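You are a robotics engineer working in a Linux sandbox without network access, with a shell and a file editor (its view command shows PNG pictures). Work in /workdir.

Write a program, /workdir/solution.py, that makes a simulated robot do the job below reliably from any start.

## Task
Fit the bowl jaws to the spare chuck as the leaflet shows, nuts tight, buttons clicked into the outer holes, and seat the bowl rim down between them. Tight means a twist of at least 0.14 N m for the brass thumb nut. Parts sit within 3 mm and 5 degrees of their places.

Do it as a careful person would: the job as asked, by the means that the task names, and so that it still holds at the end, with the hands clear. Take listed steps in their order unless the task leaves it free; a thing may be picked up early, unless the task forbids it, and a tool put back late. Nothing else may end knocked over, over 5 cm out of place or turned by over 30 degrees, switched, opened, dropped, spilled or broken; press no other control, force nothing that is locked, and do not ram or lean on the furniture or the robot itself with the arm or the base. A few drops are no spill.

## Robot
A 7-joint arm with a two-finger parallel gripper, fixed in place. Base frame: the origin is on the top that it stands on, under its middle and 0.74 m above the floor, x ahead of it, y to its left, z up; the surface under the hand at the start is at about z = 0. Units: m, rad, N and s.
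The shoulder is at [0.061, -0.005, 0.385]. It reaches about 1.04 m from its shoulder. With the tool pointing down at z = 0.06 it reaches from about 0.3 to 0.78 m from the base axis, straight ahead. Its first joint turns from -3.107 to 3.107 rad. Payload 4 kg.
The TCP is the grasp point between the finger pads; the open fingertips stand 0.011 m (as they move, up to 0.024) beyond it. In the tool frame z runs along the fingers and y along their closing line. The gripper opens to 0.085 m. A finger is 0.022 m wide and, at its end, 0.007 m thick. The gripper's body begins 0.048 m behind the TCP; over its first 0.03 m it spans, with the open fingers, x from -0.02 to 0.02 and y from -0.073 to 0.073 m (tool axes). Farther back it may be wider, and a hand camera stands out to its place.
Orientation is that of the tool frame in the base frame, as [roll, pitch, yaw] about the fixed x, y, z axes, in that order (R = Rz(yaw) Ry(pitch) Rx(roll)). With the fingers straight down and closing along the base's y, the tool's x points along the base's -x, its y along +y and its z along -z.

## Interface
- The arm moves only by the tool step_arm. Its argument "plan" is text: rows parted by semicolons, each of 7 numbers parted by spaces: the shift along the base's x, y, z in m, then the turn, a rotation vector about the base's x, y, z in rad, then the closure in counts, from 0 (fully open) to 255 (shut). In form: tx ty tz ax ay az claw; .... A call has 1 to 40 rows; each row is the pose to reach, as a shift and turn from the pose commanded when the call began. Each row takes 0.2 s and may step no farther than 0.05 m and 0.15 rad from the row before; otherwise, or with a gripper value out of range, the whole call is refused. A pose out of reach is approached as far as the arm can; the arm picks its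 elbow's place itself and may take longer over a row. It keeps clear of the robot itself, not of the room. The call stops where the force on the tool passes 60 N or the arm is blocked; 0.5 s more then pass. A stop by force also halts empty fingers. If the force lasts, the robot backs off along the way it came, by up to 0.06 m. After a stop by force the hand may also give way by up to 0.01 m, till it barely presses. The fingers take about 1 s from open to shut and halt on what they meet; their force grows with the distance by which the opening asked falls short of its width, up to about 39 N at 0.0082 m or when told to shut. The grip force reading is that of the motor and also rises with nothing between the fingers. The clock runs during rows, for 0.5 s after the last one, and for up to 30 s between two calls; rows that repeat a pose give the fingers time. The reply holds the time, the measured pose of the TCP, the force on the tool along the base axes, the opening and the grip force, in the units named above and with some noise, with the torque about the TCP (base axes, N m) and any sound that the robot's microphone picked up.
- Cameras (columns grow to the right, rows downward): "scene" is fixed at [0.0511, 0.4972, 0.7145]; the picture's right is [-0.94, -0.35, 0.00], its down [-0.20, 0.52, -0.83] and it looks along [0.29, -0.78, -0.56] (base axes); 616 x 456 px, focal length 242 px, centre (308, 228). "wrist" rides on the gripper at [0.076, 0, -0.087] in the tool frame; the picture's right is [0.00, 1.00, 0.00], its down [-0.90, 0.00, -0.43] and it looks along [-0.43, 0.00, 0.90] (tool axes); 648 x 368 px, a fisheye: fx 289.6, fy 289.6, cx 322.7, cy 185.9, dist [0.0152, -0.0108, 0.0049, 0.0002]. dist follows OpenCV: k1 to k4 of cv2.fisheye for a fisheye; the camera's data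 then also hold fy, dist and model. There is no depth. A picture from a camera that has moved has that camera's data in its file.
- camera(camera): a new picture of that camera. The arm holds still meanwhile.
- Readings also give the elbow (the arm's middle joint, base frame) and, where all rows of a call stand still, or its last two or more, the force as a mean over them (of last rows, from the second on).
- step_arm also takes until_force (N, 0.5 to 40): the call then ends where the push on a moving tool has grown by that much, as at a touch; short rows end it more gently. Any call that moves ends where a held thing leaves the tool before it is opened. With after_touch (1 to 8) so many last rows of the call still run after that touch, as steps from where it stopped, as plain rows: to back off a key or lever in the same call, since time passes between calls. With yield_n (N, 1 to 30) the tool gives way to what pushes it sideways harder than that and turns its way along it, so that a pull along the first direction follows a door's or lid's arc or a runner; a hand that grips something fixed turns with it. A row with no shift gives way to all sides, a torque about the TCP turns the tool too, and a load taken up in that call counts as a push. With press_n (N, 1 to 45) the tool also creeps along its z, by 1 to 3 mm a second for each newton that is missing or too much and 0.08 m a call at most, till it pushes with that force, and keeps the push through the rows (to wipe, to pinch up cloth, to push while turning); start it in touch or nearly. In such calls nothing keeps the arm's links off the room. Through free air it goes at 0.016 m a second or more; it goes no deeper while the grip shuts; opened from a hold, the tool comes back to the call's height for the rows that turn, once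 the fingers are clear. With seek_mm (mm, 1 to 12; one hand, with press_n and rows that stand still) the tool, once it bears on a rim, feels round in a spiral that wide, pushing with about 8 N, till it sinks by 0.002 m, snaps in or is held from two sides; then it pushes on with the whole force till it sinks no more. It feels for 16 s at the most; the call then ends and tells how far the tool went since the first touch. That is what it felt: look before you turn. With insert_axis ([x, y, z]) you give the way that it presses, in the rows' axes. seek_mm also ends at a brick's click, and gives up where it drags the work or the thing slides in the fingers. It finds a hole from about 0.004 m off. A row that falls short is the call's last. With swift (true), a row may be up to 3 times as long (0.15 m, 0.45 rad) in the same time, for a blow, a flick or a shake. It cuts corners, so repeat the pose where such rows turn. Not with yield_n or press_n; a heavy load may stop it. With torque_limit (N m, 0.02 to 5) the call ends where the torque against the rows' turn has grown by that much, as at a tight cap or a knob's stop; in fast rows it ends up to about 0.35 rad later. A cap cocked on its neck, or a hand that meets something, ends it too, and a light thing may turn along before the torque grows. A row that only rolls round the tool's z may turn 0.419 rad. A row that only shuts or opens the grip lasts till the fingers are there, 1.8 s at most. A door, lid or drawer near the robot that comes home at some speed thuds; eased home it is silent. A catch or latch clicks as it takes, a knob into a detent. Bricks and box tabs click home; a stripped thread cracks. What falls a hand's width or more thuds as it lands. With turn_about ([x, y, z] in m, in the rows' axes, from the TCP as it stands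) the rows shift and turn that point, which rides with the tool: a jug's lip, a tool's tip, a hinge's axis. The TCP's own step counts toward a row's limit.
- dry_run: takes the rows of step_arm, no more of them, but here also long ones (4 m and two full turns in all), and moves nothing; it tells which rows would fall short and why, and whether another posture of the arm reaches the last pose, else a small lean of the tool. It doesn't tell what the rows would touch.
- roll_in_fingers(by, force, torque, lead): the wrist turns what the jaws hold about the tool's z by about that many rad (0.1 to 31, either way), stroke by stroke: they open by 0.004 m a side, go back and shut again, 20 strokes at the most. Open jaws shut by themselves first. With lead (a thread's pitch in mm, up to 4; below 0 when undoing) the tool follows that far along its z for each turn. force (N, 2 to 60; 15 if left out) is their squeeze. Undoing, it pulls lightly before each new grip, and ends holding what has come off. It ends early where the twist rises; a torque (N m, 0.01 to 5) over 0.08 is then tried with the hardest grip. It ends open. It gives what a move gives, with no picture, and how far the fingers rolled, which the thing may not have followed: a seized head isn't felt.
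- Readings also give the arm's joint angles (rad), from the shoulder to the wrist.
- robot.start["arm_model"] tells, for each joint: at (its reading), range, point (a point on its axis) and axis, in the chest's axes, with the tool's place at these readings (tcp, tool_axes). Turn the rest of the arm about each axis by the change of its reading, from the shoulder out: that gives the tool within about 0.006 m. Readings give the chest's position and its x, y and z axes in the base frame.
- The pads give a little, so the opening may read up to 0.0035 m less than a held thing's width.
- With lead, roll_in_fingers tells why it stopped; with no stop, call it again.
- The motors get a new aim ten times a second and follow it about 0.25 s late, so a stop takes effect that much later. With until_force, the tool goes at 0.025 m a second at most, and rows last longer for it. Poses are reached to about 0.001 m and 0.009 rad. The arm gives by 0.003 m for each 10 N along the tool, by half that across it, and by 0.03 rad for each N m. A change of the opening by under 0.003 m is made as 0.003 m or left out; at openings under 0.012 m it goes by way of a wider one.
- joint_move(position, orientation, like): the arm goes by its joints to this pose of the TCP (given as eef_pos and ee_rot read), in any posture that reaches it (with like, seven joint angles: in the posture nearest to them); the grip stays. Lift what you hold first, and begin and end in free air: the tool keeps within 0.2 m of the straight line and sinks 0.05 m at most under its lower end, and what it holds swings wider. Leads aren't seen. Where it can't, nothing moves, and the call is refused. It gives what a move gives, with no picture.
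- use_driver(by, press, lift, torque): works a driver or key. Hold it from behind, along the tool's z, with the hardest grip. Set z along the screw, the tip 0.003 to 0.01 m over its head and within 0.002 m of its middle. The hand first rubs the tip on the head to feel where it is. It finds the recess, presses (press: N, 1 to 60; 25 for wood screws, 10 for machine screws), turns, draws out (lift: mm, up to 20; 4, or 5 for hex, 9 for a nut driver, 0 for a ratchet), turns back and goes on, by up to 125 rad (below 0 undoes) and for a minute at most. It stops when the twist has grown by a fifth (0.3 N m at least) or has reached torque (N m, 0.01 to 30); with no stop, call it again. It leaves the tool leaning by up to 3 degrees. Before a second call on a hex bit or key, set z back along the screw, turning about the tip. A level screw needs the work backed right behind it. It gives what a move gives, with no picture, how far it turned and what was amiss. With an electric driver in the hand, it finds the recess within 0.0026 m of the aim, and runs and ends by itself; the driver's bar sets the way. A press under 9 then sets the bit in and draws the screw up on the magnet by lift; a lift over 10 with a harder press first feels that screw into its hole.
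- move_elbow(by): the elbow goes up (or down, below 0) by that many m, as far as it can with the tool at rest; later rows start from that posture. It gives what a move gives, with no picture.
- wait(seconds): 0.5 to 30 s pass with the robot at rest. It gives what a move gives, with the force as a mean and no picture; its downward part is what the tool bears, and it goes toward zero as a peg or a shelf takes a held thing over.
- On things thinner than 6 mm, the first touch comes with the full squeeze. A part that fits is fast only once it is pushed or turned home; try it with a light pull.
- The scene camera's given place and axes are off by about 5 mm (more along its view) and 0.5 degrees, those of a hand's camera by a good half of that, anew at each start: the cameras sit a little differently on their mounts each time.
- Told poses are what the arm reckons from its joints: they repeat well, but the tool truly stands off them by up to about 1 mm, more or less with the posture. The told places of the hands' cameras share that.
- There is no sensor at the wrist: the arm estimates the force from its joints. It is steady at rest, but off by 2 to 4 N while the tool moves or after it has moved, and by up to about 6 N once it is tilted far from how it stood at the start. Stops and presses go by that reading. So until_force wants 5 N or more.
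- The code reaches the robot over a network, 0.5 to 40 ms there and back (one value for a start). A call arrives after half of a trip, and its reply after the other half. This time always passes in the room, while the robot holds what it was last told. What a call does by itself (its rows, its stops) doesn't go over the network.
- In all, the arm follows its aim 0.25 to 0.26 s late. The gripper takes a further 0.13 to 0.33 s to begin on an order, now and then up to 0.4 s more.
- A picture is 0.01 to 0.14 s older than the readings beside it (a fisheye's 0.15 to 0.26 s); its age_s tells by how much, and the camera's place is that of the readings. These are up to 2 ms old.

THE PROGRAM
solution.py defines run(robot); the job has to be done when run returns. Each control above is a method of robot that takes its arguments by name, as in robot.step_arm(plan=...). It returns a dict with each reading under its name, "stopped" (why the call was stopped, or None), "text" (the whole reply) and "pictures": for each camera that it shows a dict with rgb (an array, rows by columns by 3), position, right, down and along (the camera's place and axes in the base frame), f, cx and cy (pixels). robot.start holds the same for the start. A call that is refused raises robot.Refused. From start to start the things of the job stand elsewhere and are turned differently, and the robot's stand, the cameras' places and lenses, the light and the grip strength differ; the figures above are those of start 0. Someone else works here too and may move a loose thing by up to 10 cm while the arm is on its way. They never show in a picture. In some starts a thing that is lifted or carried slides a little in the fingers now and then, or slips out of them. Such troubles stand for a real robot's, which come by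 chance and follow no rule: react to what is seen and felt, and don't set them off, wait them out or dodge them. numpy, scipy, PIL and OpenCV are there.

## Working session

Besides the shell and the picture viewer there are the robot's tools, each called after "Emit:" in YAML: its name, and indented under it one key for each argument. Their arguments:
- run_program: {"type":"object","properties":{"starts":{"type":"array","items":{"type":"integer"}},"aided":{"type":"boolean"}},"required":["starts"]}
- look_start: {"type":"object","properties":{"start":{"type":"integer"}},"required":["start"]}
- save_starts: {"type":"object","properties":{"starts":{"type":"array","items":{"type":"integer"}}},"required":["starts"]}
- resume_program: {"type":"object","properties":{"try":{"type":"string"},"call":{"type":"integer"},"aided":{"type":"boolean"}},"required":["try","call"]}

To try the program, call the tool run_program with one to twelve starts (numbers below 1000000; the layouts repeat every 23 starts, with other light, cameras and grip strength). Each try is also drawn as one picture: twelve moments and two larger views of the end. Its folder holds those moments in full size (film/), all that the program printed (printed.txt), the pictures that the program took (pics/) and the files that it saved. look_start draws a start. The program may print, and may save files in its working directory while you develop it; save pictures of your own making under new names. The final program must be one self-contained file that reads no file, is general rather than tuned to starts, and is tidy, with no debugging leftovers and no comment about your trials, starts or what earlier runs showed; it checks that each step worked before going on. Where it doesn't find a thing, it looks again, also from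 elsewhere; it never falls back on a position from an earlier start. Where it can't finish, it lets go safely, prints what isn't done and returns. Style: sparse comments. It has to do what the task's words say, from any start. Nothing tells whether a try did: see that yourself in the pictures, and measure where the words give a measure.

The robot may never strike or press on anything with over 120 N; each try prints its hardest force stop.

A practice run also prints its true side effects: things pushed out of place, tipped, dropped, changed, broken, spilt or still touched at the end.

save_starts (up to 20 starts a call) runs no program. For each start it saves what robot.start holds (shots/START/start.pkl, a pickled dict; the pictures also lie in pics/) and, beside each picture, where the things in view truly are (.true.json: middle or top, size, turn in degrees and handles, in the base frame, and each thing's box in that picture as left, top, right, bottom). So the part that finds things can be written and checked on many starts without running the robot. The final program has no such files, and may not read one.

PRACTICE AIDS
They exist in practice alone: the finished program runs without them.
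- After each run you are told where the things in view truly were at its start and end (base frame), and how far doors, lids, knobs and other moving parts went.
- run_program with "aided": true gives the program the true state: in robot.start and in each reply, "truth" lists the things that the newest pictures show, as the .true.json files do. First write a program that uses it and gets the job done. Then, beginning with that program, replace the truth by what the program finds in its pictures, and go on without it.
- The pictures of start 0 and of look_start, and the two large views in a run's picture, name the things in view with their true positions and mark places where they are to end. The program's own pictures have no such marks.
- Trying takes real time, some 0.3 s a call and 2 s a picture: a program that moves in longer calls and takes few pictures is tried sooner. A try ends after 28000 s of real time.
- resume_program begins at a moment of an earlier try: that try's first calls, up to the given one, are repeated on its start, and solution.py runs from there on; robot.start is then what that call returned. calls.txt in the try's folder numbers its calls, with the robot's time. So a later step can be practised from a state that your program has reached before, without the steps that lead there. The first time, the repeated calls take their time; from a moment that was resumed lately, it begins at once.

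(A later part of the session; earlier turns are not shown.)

Emit:
run_program:
  starts: [23,24,25,26,27,28,29,30,31,32,33,34]
  aided: true

```text
start 23: the program ran to its end; ended at 70 s after 43 calls; force stops 0; side effects: none; picture: runs/016_start23/film.png
truly, at the start (base frame, m): spare chuck middle [0.5, -0.064, 0.051], turned 139.0 degrees; jaw plate middle [0.751, -0.285, 0.023], turned 135.0 degrees; jaw plate middle [0.623, -0.167, 0.023], turned 126.0 degrees; jaw plate middle [0.725, -0.415, 0.021], turned 12.0 degrees; jaw plate middle [0.584, -0.26, 0.023], turned 135.0 degrees; turned bowl middle [0.285, 0.042, 0.046], turned 131.0 degrees; rubber button middle [0.455, 0.091, 0.022], turned 131.0 degrees; rubber button middle [0.422, 0.129, 0.022], turned 131.0 degrees; rubber button middle [0.389, 0.166, 0.022], turned 131.0 degrees; rubber button middle [0.357, 0.204, 0.022], turned 131.0 degrees; rubber button middle [0.417, 0.058, 0.022], turned 131.0 degrees; rubber button middle [0.385, 0.096, 0.022], turned 131.0 degrees; brass thumb nut middle [0.696, -0.117, 0.025], turned 135.0 degrees; rubber button middle [0.352, 0.134, 0.022], turned 131.0 degrees; rubber button middle [0.319, 0.171, 0.022], turned 131.0 degrees; button board middle [0.33, 0.082, 0.009], turned 131.0 degrees
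truly, at the end (base frame, m): spare chuck middle [0.5, -0.064, 0.051], turned 139.0 degrees; jaw plate middle [0.751, -0.285, 0.023], turned 135.0 degrees; jaw plate middle [0.623, -0.167, 0.023], turned 126.0 degrees; jaw plate middle [0.725, -0.415, 0.021], turned 12.0 degrees; jaw plate middle [0.584, -0.26, 0.023], turned 135.0 degrees; turned bowl middle [0.285, 0.042, 0.046], turned 131.0 degrees; brass thumb nut middle [0.824, -0.244, 0.025], turned 135.0 degrees; brass thumb nut middle [0.781, -0.218, 0.025], turned -97.0 degrees; rubber button middle [0.357, 0.204, 0.022], turned 131.0 degrees; rubber button middle [0.319, 0.171, 0.022], turned 131.0 degrees; jaw board middle [0.689, -0.251, 0.013], turned 135.0 degrees; bowl jaws leaflet middle [0.315, -0.273, 0.133], turned 133.0 degrees
[6] chuck 0 [ 0.499 -0.065  0.   ]
[9] chuck 0.7 None
[12] chuck -0.7 [ 0.5011 -0.0659  0.    ]
[30] cal 0.9381884944920441 1634 [ 0.0761 -0.0003 -0.0873] [-0.0015 -0.0004 -0.0098] [ 0.4995 -0.0639  0.    ] 0.8652689094001018

start 24: the program ran to its end; ended at 75 s after 43 calls; force stops 0; side effects: none; picture: runs/016_start24/film.png
truly, at the start (base frame, m): spare chuck middle [0.5, -0.028, 0.051], turned -39.0 degrees; jaw plate middle [0.708, -0.242, 0.023], turned 135.0 degrees; jaw plate middle [0.611, -0.146, 0.023], turned 135.0 degrees; jaw plate middle [0.619, -0.388, 0.019], turned 62.0 degrees; jaw plate middle [0.541, -0.217, 0.023], turned 135.0 degrees; turned bowl middle [0.261, 0.075, 0.046], turned 137.0 degrees; brass thumb nut middle [0.78, -0.2, 0.025], turned 135.0 degrees; rubber button middle [0.425, 0.139, 0.022], turned 137.0 degrees; rubber button middle [0.389, 0.174, 0.022], turned 137.0 degrees; brass thumb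 nut middle [0.738, -0.158, 0.025], turned 135.0 degrees; rubber button middle [0.353, 0.208, 0.022], turned 137.0 degrees; rubber button middle [0.316, 0.242, 0.022], turned 137.0 degrees; brass thumb nut middle [0.695, -0.116, 0.025], turned 135.0 degrees; rubber button middle [0.391, 0.103, 0.022], turned 137.0 degrees; rubber button middle [0.355, 0.137, 0.022], turned 137.0 degrees; brass thumb nut middle [0.652, -0.074, 0.025], turned 135.0 degrees
truly, at the end (base frame, m): spare chuck middle [0.5, -0.028, 0.051], turned -39.0 degrees; jaw plate middle [0.708, -0.242, 0.023], turned 135.0 degrees; jaw plate middle [0.611, -0.146, 0.023], turned 135.0 degrees; jaw plate middle [0.619, -0.388, 0.019], turned 62.0 degrees; jaw plate middle [0.541, -0.217, 0.023], turned 135.0 degrees; turned bowl middle [0.261, 0.075, 0.046], turned 137.0 degrees; brass thumb nut middle [0.78, -0.2, 0.025], turned 135.0 degrees; rubber button middle [0.425, 0.139, 0.022], turned 137.0 degrees; rubber button middle [0.389, 0.174, 0.022], turned 137.0 degrees; rubber button middle [0.353, 0.208, 0.022], turned 137.0 degrees; rubber button middle [0.316, 0.242, 0.022], turned 137.0 degrees; brass thumb nut middle [0.695, -0.116, 0.025], turned 135.0 degrees; rubber button middle [0.391, 0.103, 0.022], turned 137.0 degrees; rubber button middle [0.355, 0.137, 0.022], turned 137.0 degrees; brass thumb nut middle [0.652, -0.074, 0.025], turned 135.0 degrees; rubber button middle [0.318, 0.172, 0.022], turned 137.0 degrees
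[6] chuck 0 [ 0.4987 -0.0264  0.    ]
[9] chuck 0.7 [ 0.4977 -0.0232  0.    ]
[12] chuck -0.7 None
[30] cal 0.9261744966442953 1639 [ 0.0792  0.0009 -0.0897] [-0.001   0.0059  0.0031] [ 0.4989 -0.0285  0.    ] 0.8964910113802645

start 25: the program ran to its end; ended at 71 s after 43 calls; force stops 0; side effects: none; picture: runs/016_start25/film.png
truly, at the start (base frame, m): spare chuck middle [0.525, -0.105, 0.051], turned 137.0 degrees; jaw plate middle [0.752, -0.353, 0.023], turned 134.0 degrees; jaw plate middle [0.658, -0.255, 0.023], turned 134.0 degrees; jaw plate middle [0.646, -0.499, 0.015], turned -60.0 degrees; jaw plate middle [0.584, -0.302, 0.023], turned 141.0 degrees; turned bowl middle [0.282, -0.031, 0.046], turned 135.0 degrees; brass thumb nut middle [0.826, -0.314, 0.025], turned 134.0 degrees; rubber button middle [0.449, 0.028, 0.022], turned 135.0 degrees; rubber button middle [0.414, 0.064, 0.022], turned 135.0 degrees; brass thumb nut middle [0.787, -0.286, 0.025], turned 149.0 degrees; rubber button middle [0.379, 0.099, 0.022], turned 135.0 degrees; rubber button middle [0.343, 0.135, 0.022], turned 135.0 degrees; brass thumb nut middle [0.743, -0.227, 0.025], turned 134.0 degrees; rubber button middle [0.413, -0.007, 0.022], turned 135.0 degrees; rubber button middle [0.378, 0.028, 0.022], turned 135.0 degrees; rubber button middle [0.343, 0.064, 0.022], turned 135.0 degrees
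truly, at the end (base frame, m): spare chuck middle [0.525, -0.105, 0.051], turned 137.0 degrees; jaw plate middle [0.752, -0.353, 0.023], turned 134.0 degrees; jaw plate middle [0.658, -0.255, 0.023], turned 134.0 degrees; jaw plate middle [0.646, -0.499, 0.015], turned -60.0 degrees; jaw plate middle [0.584, -0.302, 0.023], turned 141.0 degrees; turned bowl middle [0.282, -0.031, 0.046], turned 135.0 degrees; brass thumb nut middle [0.826, -0.314, 0.025], turned 134.0 degrees; rubber button middle [0.449, 0.028, 0.022], turned 135.0 degrees; rubber button middle [0.414, 0.064, 0.022], turned 135.0 degrees; brass thumb nut middle [0.787, -0.286, 0.025], turned 149.0 degrees; rubber button middle [0.379, 0.099, 0.022], turned 135.0 degrees; rubber button middle [0.343, 0.135, 0.022], turned 135.0 degrees; brass thumb nut middle [0.743, -0.227, 0.025], turned 134.0 degrees; rubber button middle [0.413, -0.007, 0.022], turned 135.0 degrees; rubber button middle [0.378, 0.028, 0.022], turned 135.0 degrees; brass thumb nut middle [0.701, -0.184, 0.025], turned 134.0 degrees
[6] chuck 0 [ 0.5277 -0.1061  0.    ]
[9] chuck 0.7 [ 0.5269 -0.1066  0.    ]
[12] chuck -0.7 None
[30] cal 0.9349693251533743 1630 [ 0.0722 -0.002  -0.0838] [ 0.     -0.0002 -0.005 ] [ 0.5245 -0.1045  0.    ] 0.8150810406916349

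start 26: the program ran to its end; ended at 71 s after 43 calls; force stops 0; side effects: none; picture: runs/016_start26/film.png
truly, at the start (base frame, m): spare chuck middle [0.494, -0.029, 0.051], turned 122.0 degrees; jaw plate middle [0.716, -0.25, 0.023], turned 135.0 degrees; jaw plate middle [0.62, -0.154, 0.023], turned 135.0 degrees; jaw plate middle [0.641, -0.413, 0.018], turned 71.0 degrees; jaw plate middle [0.549, -0.225, 0.023], turned 135.0 degrees; turned bowl middle [0.265, 0.074, 0.046], turned 139.0 degrees; brass thumb nut middle [0.786, -0.185, 0.025], turned 87.0 degrees; rubber button middle [0.426, 0.145, 0.022], turned 139.0 degrees; rubber button middle [0.389, 0.178, 0.022], turned 139.0 degrees; brass thumb nut middle [0.746, -0.166, 0.025], turned 135.0 degrees; rubber button middle [0.351, 0.211, 0.022], turned 139.0 degrees; rubber button middle [0.313, 0.244, 0.022], turned 139.0 degrees; brass thumb nut middle [0.724, -0.126, 0.025], turned 13.0 degrees; rubber button middle [0.393, 0.107, 0.022], turned 139.0 degrees; rubber button middle [0.356, 0.14, 0.022], turned 139.0 degrees; brass thumb nut middle [0.661, -0.081, 0.025], turned 135.0 degrees
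truly, at the end (base frame, m): spare chuck middle [0.494, -0.029, 0.051], turned 122.0 degrees; jaw plate middle [0.716, -0.25, 0.023], turned 135.0 degrees; jaw plate middle [0.62, -0.154, 0.023], turned 135.0 degrees; jaw plate middle [0.641, -0.413, 0.018], turned 71.0 degrees; jaw plate middle [0.549, -0.225, 0.023], turned 135.0 degrees; turned bowl middle [0.265, 0.074, 0.046], turned 139.0 degrees; brass thumb nut middle [0.786, -0.185, 0.025], turned 87.0 degrees; rubber button middle [0.426, 0.145, 0.022], turned 139.0 degrees; rubber button middle [0.389, 0.178, 0.022], turned 139.0 degrees; brass thumb nut middle [0.746, -0.166, 0.025], turned 135.0 degrees; rubber button middle [0.351, 0.211, 0.022], turned 139.0 degrees; rubber button middle [0.313, 0.244, 0.022], turned 139.0 degrees; brass thumb nut middle [0.724, -0.126, 0.025], turned 13.0 degrees; rubber button middle [0.393, 0.107, 0.022], turned 139.0 degrees; rubber button middle [0.356, 0.14, 0.022], turned 139.0 degrees; brass thumb nut middle [0.661, -0.081, 0.025], turned 135.0 degrees
[6] chuck 0 [ 0.494  -0.0319  0.    ]
[9] chuck 0.7 None
[12] chuck -0.7 None
[30] cal 0.9152439024390244 1640 [ 0.0764 -0.0023 -0.0825] [-0.0078 -0.0006  0.0017] [ 0.4947 -0.0303  0.    ] 0.5611584139816166

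start 27: the program ran to its end; ended at 65 s after 37 calls; force stops 0; side effects: none; picture: runs/016_start27/film.png
truly, at the start (base frame, m): spare chuck middle [0.519, -0.069, 0.051], turned -7.0 degrees; jaw plate middle [0.751, -0.285, 0.023], turned 135.0 degrees; jaw plate middle [0.655, -0.189, 0.023], turned 135.0 degrees; jaw plate middle [0.661, -0.364, 0.023], turned 25.0 degrees; jaw plate middle [0.584, -0.26, 0.023], turned 135.0 degrees; turned bowl middle [0.307, 0.041, 0.046], turned 139.0 degrees; brass thumb nut middle [0.824, -0.244, 0.025], turned 135.0 degrees; rubber button middle [0.469, 0.113, 0.022], turned 139.0 degrees; rubber button middle [0.431, 0.146, 0.022], turned 139.0 degrees; brass thumb nut middle [0.767, -0.186, 0.025], turned -93.0 degrees; rubber button middle [0.393, 0.179, 0.022], turned 139.0 degrees; rubber button middle [0.355, 0.211, 0.022], turned 139.0 degrees; brass thumb nut middle [0.739, -0.159, 0.025], turned 135.0 degrees; rubber button middle [0.436, 0.075, 0.022], turned 139.0 degrees; rubber button middle [0.398, 0.108, 0.022], turned 139.0 degrees; brass thumb nut middle [0.696, -0.117, 0.025], turned 135.0 degrees
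truly, at the end (base frame, m): spare chuck middle [0.519, -0.069, 0.051], turned -7.0 degrees; jaw plate middle [0.751, -0.285, 0.023], turned 135.0 degrees; jaw plate middle [0.655, -0.189, 0.023], turned 135.0 degrees; jaw plate middle [0.661, -0.364, 0.023], turned 25.0 degrees; jaw plate middle [0.584, -0.26, 0.023], turned 135.0 degrees; turned bowl middle [0.307, 0.041, 0.046], turned 139.0 degrees; brass thumb nut middle [0.824, -0.244, 0.025], turned 135.0 degrees; rubber button middle [0.469, 0.113, 0.022], turned 139.0 degrees; rubber button middle [0.431, 0.146, 0.022], turned 139.0 degrees; brass thumb nut middle [0.767, -0.186, 0.025], turned -93.0 degrees; rubber button middle [0.393, 0.179, 0.022], turned 139.0 degrees; rubber button middle [0.355, 0.211, 0.022], turned 139.0 degrees; brass thumb nut middle [0.739, -0.159, 0.025], turned 135.0 degrees; rubber button middle [0.436, 0.075, 0.022], turned 139.0 degrees; rubber button middle [0.398, 0.108, 0.022], turned 139.0 degrees; brass thumb nut middle [0.696, -0.117, 0.025], turned 135.0 degrees
[6] chuck 0 [ 0.5206 -0.0678  0.    ]
[9] chuck 0.7 None
[12] chuck -0.7 [ 0.5197 -0.0697  0.    ]
[30] cal 0.9518292682926829 1640 [ 0.0781  0.0006 -0.0875] [-0.009  -0.0002  0.0002] [ 0.5184 -0.0688  0.    ] 1.4457786513711097

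start 28: the program ran to its end; ended at 115 s after 49 calls; force stops 1, the hardest at 66 N; side effects: none; picture: runs/016_start28/film.png
truly, at the start (base frame, m): spare chuck middle [0.501, 0.074, 0.051], turned -123.0 degrees; jaw plate middle [0.23, -0.233, 0.02], turned -140.0 degrees; jaw plate middle [0.409, -0.112, 0.023], turned -160.0 degrees; jaw plate middle [0.18, -0.08, 0.02], turned -104.0 degrees; jaw plate middle [0.376, -0.025, 0.023], turned -145.0 degrees; turned bowl middle [0.628, 0.278, 0.046], turned 37.0 degrees; brass thumb nut middle [0.316, -0.286, 0.025], turned -105.0 degrees; rubber button middle [0.703, 0.135, 0.022], turned 37.0 degrees; brass thumb nut middle [0.373, -0.229, 0.025], turned 38.0 degrees; rubber button middle [0.743, 0.165, 0.022], turned 37.0 degrees; rubber button middle [0.783, 0.194, 0.022], turned 37.0 degrees; brass thumb nut middle [0.42, -0.192, 0.025], turned 38.0 degrees; rubber button middle [0.633, 0.145, 0.022], turned 37.0 degrees; rubber button middle [0.673, 0.175, 0.022], turned 37.0 degrees; brass thumb nut middle [0.467, -0.155, 0.025], turned 38.0 degrees; rubber button middle [0.713, 0.205, 0.022], turned 37.0 degrees
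truly, at the end (base frame, m): spare chuck middle [0.501, 0.074, 0.051], turned -123.0 degrees; jaw plate middle [0.23, -0.233, 0.02], turned -140.0 degrees; jaw plate middle [0.409, -0.112, 0.023], turned -160.0 degrees; jaw plate middle [0.18, -0.08, 0.02], turned -104.0 degrees; jaw plate middle [0.376, -0.025, 0.023], turned -145.0 degrees; turned bowl middle [0.628, 0.278, 0.046], turned 37.0 degrees; brass thumb nut middle [0.316, -0.286, 0.025], turned -105.0 degrees; rubber button middle [0.663, 0.105, 0.022], turned 37.0 degrees; rubber button middle [0.703, 0.135, 0.022], turned 37.0 degrees; brass thumb nut middle [0.373, -0.229, 0.025], turned 38.0 degrees; rubber button middle [0.743, 0.165, 0.022], turned 37.0 degrees; rubber button middle [0.783, 0.194, 0.022], turned 37.0 degrees; brass thumb nut middle [0.42, -0.192, 0.025], turned 38.0 degrees; rubber button middle [0.633, 0.145, 0.022], turned 37.0 degrees; rubber button middle [0.673, 0.175, 0.022], turned 37.0 degrees; brass thumb nut middle [0.467, -0.155, 0.025], turned 38.0 degrees
[6] chuck 0 [0.5024 0.072  0.    ]
[9] chuck 0.7 None
[12] chuck -0.7 [0.5016 0.0728 0.    ]
[30] cal 0.939877300613497 1630 [ 0.0747 -0.0026 -0.0864] [0.0028 0.0011 0.0007] [0.501  0.0741 0.    ] 0.9910132283662112

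start 29: the program ran to its end; ended at 65 s after 37 calls; force stops 0; side effects: none; picture: runs/016_start29/film.png
truly, at the start (base frame, m): spare chuck middle [0.294, -0.357, 0.051], turned -45.0 degrees; jaw plate middle [0.329, -0.683, 0.023], turned 90.0 degrees; jaw plate middle [0.329, -0.547, 0.023], turned 90.0 degrees; jaw plate middle [0.221, -0.72, 0.023], turned 122.0 degrees; jaw plate middle [0.229, -0.547, 0.023], turned 90.0 degrees; turned bowl middle [0.238, -0.129, 0.046], turned 89.0 degrees; brass thumb nut middle [0.41, -0.705, 0.025], turned 90.0 degrees; rubber button middle [0.397, -0.206, 0.022], turned 89.0 degrees; rubber button middle [0.397, -0.156, 0.022], turned 89.0 degrees; brass thumb nut middle [0.399, -0.619, 0.025], turned -91.0 degrees; rubber button middle [0.398, -0.106, 0.022], turned 89.0 degrees; rubber button middle [0.399, -0.056, 0.022], turned 89.0 degrees; brass thumb nut middle [0.41, -0.585, 0.025], turned 90.0 degrees; rubber button middle [0.347, -0.205, 0.022], turned 89.0 degrees; rubber button middle [0.347, -0.155, 0.022], turned 89.0 degrees; brass thumb nut middle [0.41, -0.525, 0.025], turned 90.0 degrees
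truly, at the end (base frame, m): spare chuck middle [0.294, -0.357, 0.051], turned -45.0 degrees; jaw plate middle [0.329, -0.683, 0.023], turned 90.0 degrees; jaw plate middle [0.329, -0.547, 0.023], turned 90.0 degrees; jaw plate middle [0.221, -0.72, 0.023], turned 122.0 degrees; jaw plate middle [0.229, -0.547, 0.023], turned 90.0 degrees; turned bowl middle [0.238, -0.129, 0.046], turned 89.0 degrees; brass thumb nut middle [0.41, -0.705, 0.025], turned 90.0 degrees; rubber button middle [0.397, -0.206, 0.022], turned 89.0 degrees; rubber button middle [0.397, -0.156, 0.022], turned 89.0 degrees; brass thumb nut middle [0.399, -0.619, 0.025], turned -91.0 degrees; rubber button middle [0.398, -0.106, 0.022], turned 89.0 degrees; rubber button middle [0.399, -0.056, 0.022], turned 89.0 degrees; brass thumb nut middle [0.41, -0.585, 0.025], turned 90.0 degrees; rubber button middle [0.347, -0.205, 0.022], turned 89.0 degrees; rubber button middle [0.347, -0.155, 0.022], turned 89.0 degrees; brass thumb nut middle [0.41, -0.525, 0.025], turned 90.0 degrees
[6] chuck 0 [ 0.2924 -0.3568  0.    ]
[9] chuck 0.7 None
[12] chuck -0.7 None
[30] cal 0.9445121951219512 1640 [ 0.081   0.0004 -0.0888] [-0.0096 -0.003   0.0034] [ 0.293  -0.3568  0.    ] 0.7788834419245374

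start 30: the program ran to its end; ended at 72 s after 43 calls; force stops 0; side effects: none; picture: runs/016_start30/film.png
truly, at the start (base frame, m): spare chuck middle [0.489, -0.047, 0.051], turned 144.0 degrees; jaw plate middle [0.744, -0.293, 0.023], turned 128.0 degrees; jaw plate middle [0.661, -0.185, 0.023], turned 128.0 degrees; jaw plate middle [0.637, -0.438, 0.015], turned 113.0 degrees; jaw plate middle [0.582, -0.246, 0.023], turned 128.0 degrees; turned bowl middle [0.301, 0.053, 0.046], turned 135.0 degrees; brass thumb nut middle [0.821, -0.261, 0.025], turned 128.0 degrees; rubber button middle [0.467, 0.113, 0.022], turned 135.0 degrees; rubber button middle [0.431, 0.148, 0.022], turned 135.0 degrees; rubber button middle [0.396, 0.184, 0.022], turned 135.0 degrees; rubber button middle [0.361, 0.219, 0.022], turned 135.0 degrees; rubber button middle [0.431, 0.078, 0.022], turned 135.0 degrees; rubber button middle [0.396, 0.113, 0.022], turned 135.0 degrees; brass thumb nut middle [0.712, -0.119, 0.025], turned 128.0 degrees; rubber button middle [0.361, 0.148, 0.022], turned 135.0 degrees; rubber button middle [0.325, 0.184, 0.022], turned 135.0 degrees
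truly, at the end (base frame, m): spare chuck middle [0.489, -0.047, 0.051], turned 144.0 degrees; jaw plate middle [0.744, -0.293, 0.023], turned 128.0 degrees; jaw plate middle [0.661, -0.185, 0.023], turned 128.0 degrees; jaw plate middle [0.637, -0.438, 0.015], turned 113.0 degrees; jaw plate middle [0.582, -0.246, 0.023], turned 128.0 degrees; turned bowl middle [0.301, 0.053, 0.046], turned 135.0 degrees; brass thumb nut middle [0.821, -0.261, 0.025], turned 128.0 degrees; rubber button middle [0.467, 0.113, 0.022], turned 135.0 degrees; rubber button middle [0.431, 0.148, 0.022], turned 135.0 degrees; rubber button middle [0.396, 0.184, 0.022], turned 135.0 degrees; rubber button middle [0.361, 0.219, 0.022], turned 135.0 degrees; brass thumb nut middle [0.748, -0.166, 0.025], turned 128.0 degrees; rubber button middle [0.431, 0.078, 0.022], turned 135.0 degrees; rubber button middle [0.396, 0.113, 0.022], turned 135.0 degrees; brass thumb nut middle [0.712, -0.119, 0.025], turned 128.0 degrees; rubber button middle [0.361, 0.148, 0.022], turned 135.0 degrees
[6] chuck 0 [ 0.4909 -0.0455  0.    ]
[9] chuck 0.7 None
[12] chuck -0.7 None
[30] cal 0.9140243902439025 1640 [ 0.0779  0.     -0.092 ] [-0.0033  0.0022 -0.0003] [ 0.4888 -0.0472  0.    ] 0.9379886475887044

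start 31: the program ran to its end; ended at 71 s after 37 calls; force stops 0; side effects: none; picture: runs/016_start31/film.png
truly, at the start (base frame, m): spare chuck middle [0.458, -0.183, 0.051], turned 119.0 degrees; jaw plate middle [0.68, -0.427, 0.023], turned 135.0 degrees; jaw plate middle [0.584, -0.331, 0.023], turned 135.0 degrees; jaw plate middle [0.596, -0.466, 0.023], turned -43.0 degrees; jaw plate middle [0.504, -0.375, 0.023], turned -24.0 degrees; turned bowl middle [0.232, -0.097, 0.046], turned 135.0 degrees; brass thumb nut middle [0.757, -0.37, 0.025], turned -87.0 degrees; rubber button middle [0.398, -0.038, 0.022], turned 135.0 degrees; rubber button middle [0.363, -0.002, 0.022], turned 135.0 degrees; brass thumb nut middle [0.711, -0.343, 0.025], turned 135.0 degrees; rubber button middle [0.328, 0.033, 0.022], turned 135.0 degrees; rubber button middle [0.292, 0.069, 0.022], turned 135.0 degrees; brass thumb nut middle [0.668, -0.301, 0.025], turned 135.0 degrees; rubber button middle [0.363, -0.073, 0.022], turned 135.0 degrees; rubber button middle [0.328, -0.037, 0.022], turned 135.0 degrees; brass thumb nut middle [0.626, -0.258, 0.025], turned 135.0 degrees
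truly, at the end (base frame, m): spare chuck middle [0.458, -0.183, 0.051], turned 119.0 degrees; jaw plate middle [0.68, -0.427, 0.023], turned 135.0 degrees; jaw plate middle [0.584, -0.331, 0.023], turned 135.0 degrees; jaw plate middle [0.596, -0.466, 0.023], turned -43.0 degrees; jaw plate middle [0.504, -0.375, 0.023], turned -24.0 degrees; turned bowl middle [0.232, -0.097, 0.046], turned 135.0 degrees; brass thumb nut middle [0.757, -0.37, 0.025], turned -87.0 degrees; rubber button middle [0.398, -0.038, 0.022], turned 135.0 degrees; rubber button middle [0.363, -0.002, 0.022], turned 135.0 degrees; brass thumb nut middle [0.711, -0.343, 0.025], turned 135.0 degrees; rubber button middle [0.328, 0.033, 0.022], turned 135.0 degrees; rubber button middle [0.292, 0.069, 0.022], turned 135.0 degrees; brass thumb nut middle [0.668, -0.301, 0.025], turned 135.0 degrees; rubber button middle [0.363, -0.073, 0.022], turned 135.0 degrees; rubber button middle [0.328, -0.037, 0.022], turned 135.0 degrees; brass thumb nut middle [0.626, -0.258, 0.025], turned 135.0 degrees
[6] chuck 0 [ 0.4605 -0.1828  0.    ]
[9] chuck 0.7 None
[12] chuck -0.7 [ 0.4645 -0.1822  0.    ]
[30] cal 0.9137614678899083 1635 [ 0.0731  0.0026 -0.082 ] [-0.0081 -0.0008 -0.0015] [ 0.4581 -0.1835  0.    ] 0.5087995686106498

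start 32: the program ran to its end; ended at 71 s after 43 calls; force stops 0; side effects: none; picture: runs/016_start32/film.png
truly, at the start (base frame, m): spare chuck middle [0.562, -0.095, 0.051], turned 149.0 degrees; jaw plate middle [0.784, -0.322, 0.023], turned 136.0 degrees; jaw plate middle [0.686, -0.228, 0.023], turned 136.0 degrees; jaw plate middle [0.755, -0.461, 0.02], turned 98.0 degrees; jaw plate middle [0.617, -0.3, 0.023], turned 136.0 degrees; turned bowl middle [0.347, 0.01, 0.046], turned 140.0 degrees; brass thumb nut middle [0.84, -0.283, 0.025], turned -146.0 degrees; rubber button middle [0.507, 0.085, 0.022], turned 140.0 degrees; rubber button middle [0.468, 0.117, 0.022], turned 140.0 degrees; brass thumb nut middle [0.813, -0.237, 0.025], turned 136.0 degrees; rubber button middle [0.43, 0.149, 0.022], turned 140.0 degrees; rubber button middle [0.391, 0.181, 0.022], turned 140.0 degrees; brass thumb nut middle [0.769, -0.196, 0.025], turned 136.0 degrees; rubber button middle [0.475, 0.047, 0.022], turned 140.0 degrees; rubber button middle [0.436, 0.079, 0.022], turned 140.0 degrees; brass thumb nut middle [0.726, -0.154, 0.025], turned 136.0 degrees
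truly, at the end (base frame, m): spare chuck middle [0.562, -0.095, 0.051], turned 149.0 degrees; jaw plate middle [0.784, -0.322, 0.023], turned 136.0 degrees; jaw plate middle [0.686, -0.228, 0.023], turned 136.0 degrees; jaw plate middle [0.755, -0.461, 0.02], turned 98.0 degrees; jaw plate middle [0.617, -0.3, 0.023], turned 136.0 degrees; turned bowl middle [0.347, 0.01, 0.046], turned 140.0 degrees; brass thumb nut middle [0.84, -0.283, 0.025], turned -146.0 degrees; rubber button middle [0.507, 0.085, 0.022], turned 140.0 degrees; rubber button middle [0.468, 0.117, 0.022], turned 140.0 degrees; brass thumb nut middle [0.813, -0.237, 0.025], turned 136.0 degrees; rubber button middle [0.43, 0.149, 0.022], turned 140.0 degrees; rubber button middle [0.391, 0.181, 0.022], turned 140.0 degrees; brass thumb nut middle [0.769, -0.196, 0.025], turned 136.0 degrees; rubber button middle [0.475, 0.047, 0.022], turned 140.0 degrees; rubber button middle [0.436, 0.079, 0.022], turned 140.0 degrees; brass thumb nut middle [0.726, -0.154, 0.025], turned 136.0 degrees
[6] chuck 0 [ 0.5629 -0.0929  0.    ]
[9] chuck 0.7 None
[12] chuck -0.7 [ 0.5651 -0.0905  0.    ]
[30] cal 0.9358582773365913 1637 [ 0.0744  0.0012 -0.0834] [-0.0014  0.0026  0.001 ] [ 0.5618 -0.0944  0.    ] 1.0272871604607583

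start 33: the program ran to its end; ended at 65 s after 37 calls; force stops 0; side effects: none; picture: runs/016_start33/film.png
truly, at the start (base frame, m): spare chuck middle [0.501, -0.013, 0.051], turned 115.0 degrees; jaw plate middle [0.716, -0.25, 0.023], turned 135.0 degrees; jaw plate middle [0.62, -0.154, 0.023], turned 135.0 degrees; jaw plate middle [0.661, -0.367, 0.023], turned 106.0 degrees; jaw plate middle [0.549, -0.225, 0.023], turned 135.0 degrees; turned bowl middle [0.258, 0.07, 0.046], turned 136.0 degrees; brass thumb nut middle [0.778, -0.188, 0.025], turned -23.0 degrees; rubber button middle [0.423, 0.133, 0.022], turned 136.0 degrees; rubber button middle [0.387, 0.168, 0.022], turned 136.0 degrees; brass thumb nut middle [0.746, -0.166, 0.025], turned 135.0 degrees; rubber button middle [0.351, 0.202, 0.022], turned 136.0 degrees; rubber button middle [0.315, 0.237, 0.022], turned 136.0 degrees; brass thumb nut middle [0.704, -0.124, 0.025], turned 135.0 degrees; rubber button middle [0.388, 0.097, 0.022], turned 136.0 degrees; rubber button middle [0.352, 0.132, 0.022], turned 136.0 degrees; brass thumb nut middle [0.661, -0.081, 0.025], turned 135.0 degrees
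truly, at the end (base frame, m): spare chuck middle [0.501, -0.013, 0.051], turned 115.0 degrees; jaw plate middle [0.716, -0.25, 0.023], turned 135.0 degrees; jaw plate middle [0.62, -0.154, 0.023], turned 135.0 degrees; jaw plate middle [0.661, -0.367, 0.023], turned 106.0 degrees; jaw plate middle [0.549, -0.225, 0.023], turned 135.0 degrees; turned bowl middle [0.258, 0.07, 0.046], turned 136.0 degrees; brass thumb nut middle [0.778, -0.188, 0.025], turned -23.0 degrees; rubber button middle [0.423, 0.133, 0.022], turned 136.0 degrees; rubber button middle [0.387, 0.168, 0.022], turned 136.0 degrees; brass thumb nut middle [0.746, -0.166, 0.025], turned 135.0 degrees; rubber button middle [0.351, 0.202, 0.022], turned 136.0 degrees; rubber button middle [0.315, 0.237, 0.022], turned 136.0 degrees; brass thumb nut middle [0.704, -0.124, 0.025], turned 135.0 degrees; rubber button middle [0.388, 0.097, 0.022], turned 136.0 degrees; rubber button middle [0.352, 0.132, 0.022], turned 136.0 degrees; brass thumb nut middle [0.661, -0.081, 0.025], turned 135.0 degrees
[6] chuck 0 [ 0.5011 -0.0107  0.    ]
[9] chuck 0.7 [ 0.5007 -0.0101  0.    ]
[12] chuck -0.7 None
[30] cal 0.9390243902439024 1640 [ 0.0779  0.0017 -0.0874] [-0.0022  0.0006  0.0009] [ 0.5012 -0.0123  0.    ] 0.4401459119326197

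start 34: the program ran to its end; ended at 71 s after 43 calls; force stops 0; side effects: none; picture: runs/016_start34/film.png
truly, at the start (base frame, m): spare chuck middle [0.51, -0.046, 0.051], turned 149.0 degrees; jaw plate middle [0.751, -0.285, 0.023], turned 135.0 degrees; jaw plate middle [0.655, -0.189, 0.023], turned 135.0 degrees; jaw plate middle [0.596, -0.407, 0.005], turned -39.0 degrees; jaw plate middle [0.584, -0.26, 0.023], turned 135.0 degrees; turned bowl middle [0.304, 0.055, 0.046], turned 136.0 degrees; brass thumb nut middle [0.824, -0.244, 0.025], turned 135.0 degrees; rubber button middle [0.469, 0.117, 0.022], turned 136.0 degrees; rubber button middle [0.433, 0.152, 0.022], turned 136.0 degrees; brass thumb nut middle [0.781, -0.202, 0.025], turned 135.0 degrees; rubber button middle [0.397, 0.187, 0.022], turned 136.0 degrees; rubber button middle [0.361, 0.222, 0.022], turned 136.0 degrees; brass thumb nut middle [0.739, -0.159, 0.025], turned 135.0 degrees; rubber button middle [0.434, 0.082, 0.022], turned 136.0 degrees; rubber button middle [0.398, 0.116, 0.022], turned 136.0 degrees; brass thumb nut middle [0.697, -0.117, 0.025], turned 135.0 degrees
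truly, at the end (base frame, m): spare chuck middle [0.51, -0.046, 0.051], turned 149.0 degrees; jaw plate middle [0.751, -0.285, 0.023], turned 135.0 degrees; jaw plate middle [0.655, -0.189, 0.023], turned 135.0 degrees; jaw plate middle [0.596, -0.407, 0.005], turned -39.0 degrees; jaw plate middle [0.584, -0.26, 0.023], turned 135.0 degrees; turned bowl middle [0.304, 0.055, 0.046], turned 136.0 degrees; brass thumb nut middle [0.824, -0.244, 0.025], turned 135.0 degrees; rubber button middle [0.469, 0.117, 0.022], turned 136.0 degrees; rubber button middle [0.433, 0.152, 0.022], turned 136.0 degrees; brass thumb nut middle [0.781, -0.202, 0.025], turned 135.0 degrees; rubber button middle [0.397, 0.187, 0.022], turned 136.0 degrees; rubber button middle [0.361, 0.222, 0.022], turned 136.0 degrees; brass thumb nut middle [0.739, -0.159, 0.025], turned 135.0 degrees; rubber button middle [0.434, 0.082, 0.022], turned 136.0 degrees; rubber button middle [0.398, 0.116, 0.022], turned 136.0 degrees; brass thumb nut middle [0.697, -0.117, 0.025], turned 135.0 degrees
[6] chuck 0 [ 0.5132 -0.0478  0.    ]
[9] chuck 0.7 [ 0.5131 -0.0421  0.    ]
[12] chuck -0.7 None
[30] cal 0.9280048810250152 1639 [ 0.0765 -0.0013 -0.0927] [-0.0008  0.0032  0.0011] [ 0.5107 -0.0459  0.    ] 1.0212377266994903
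```

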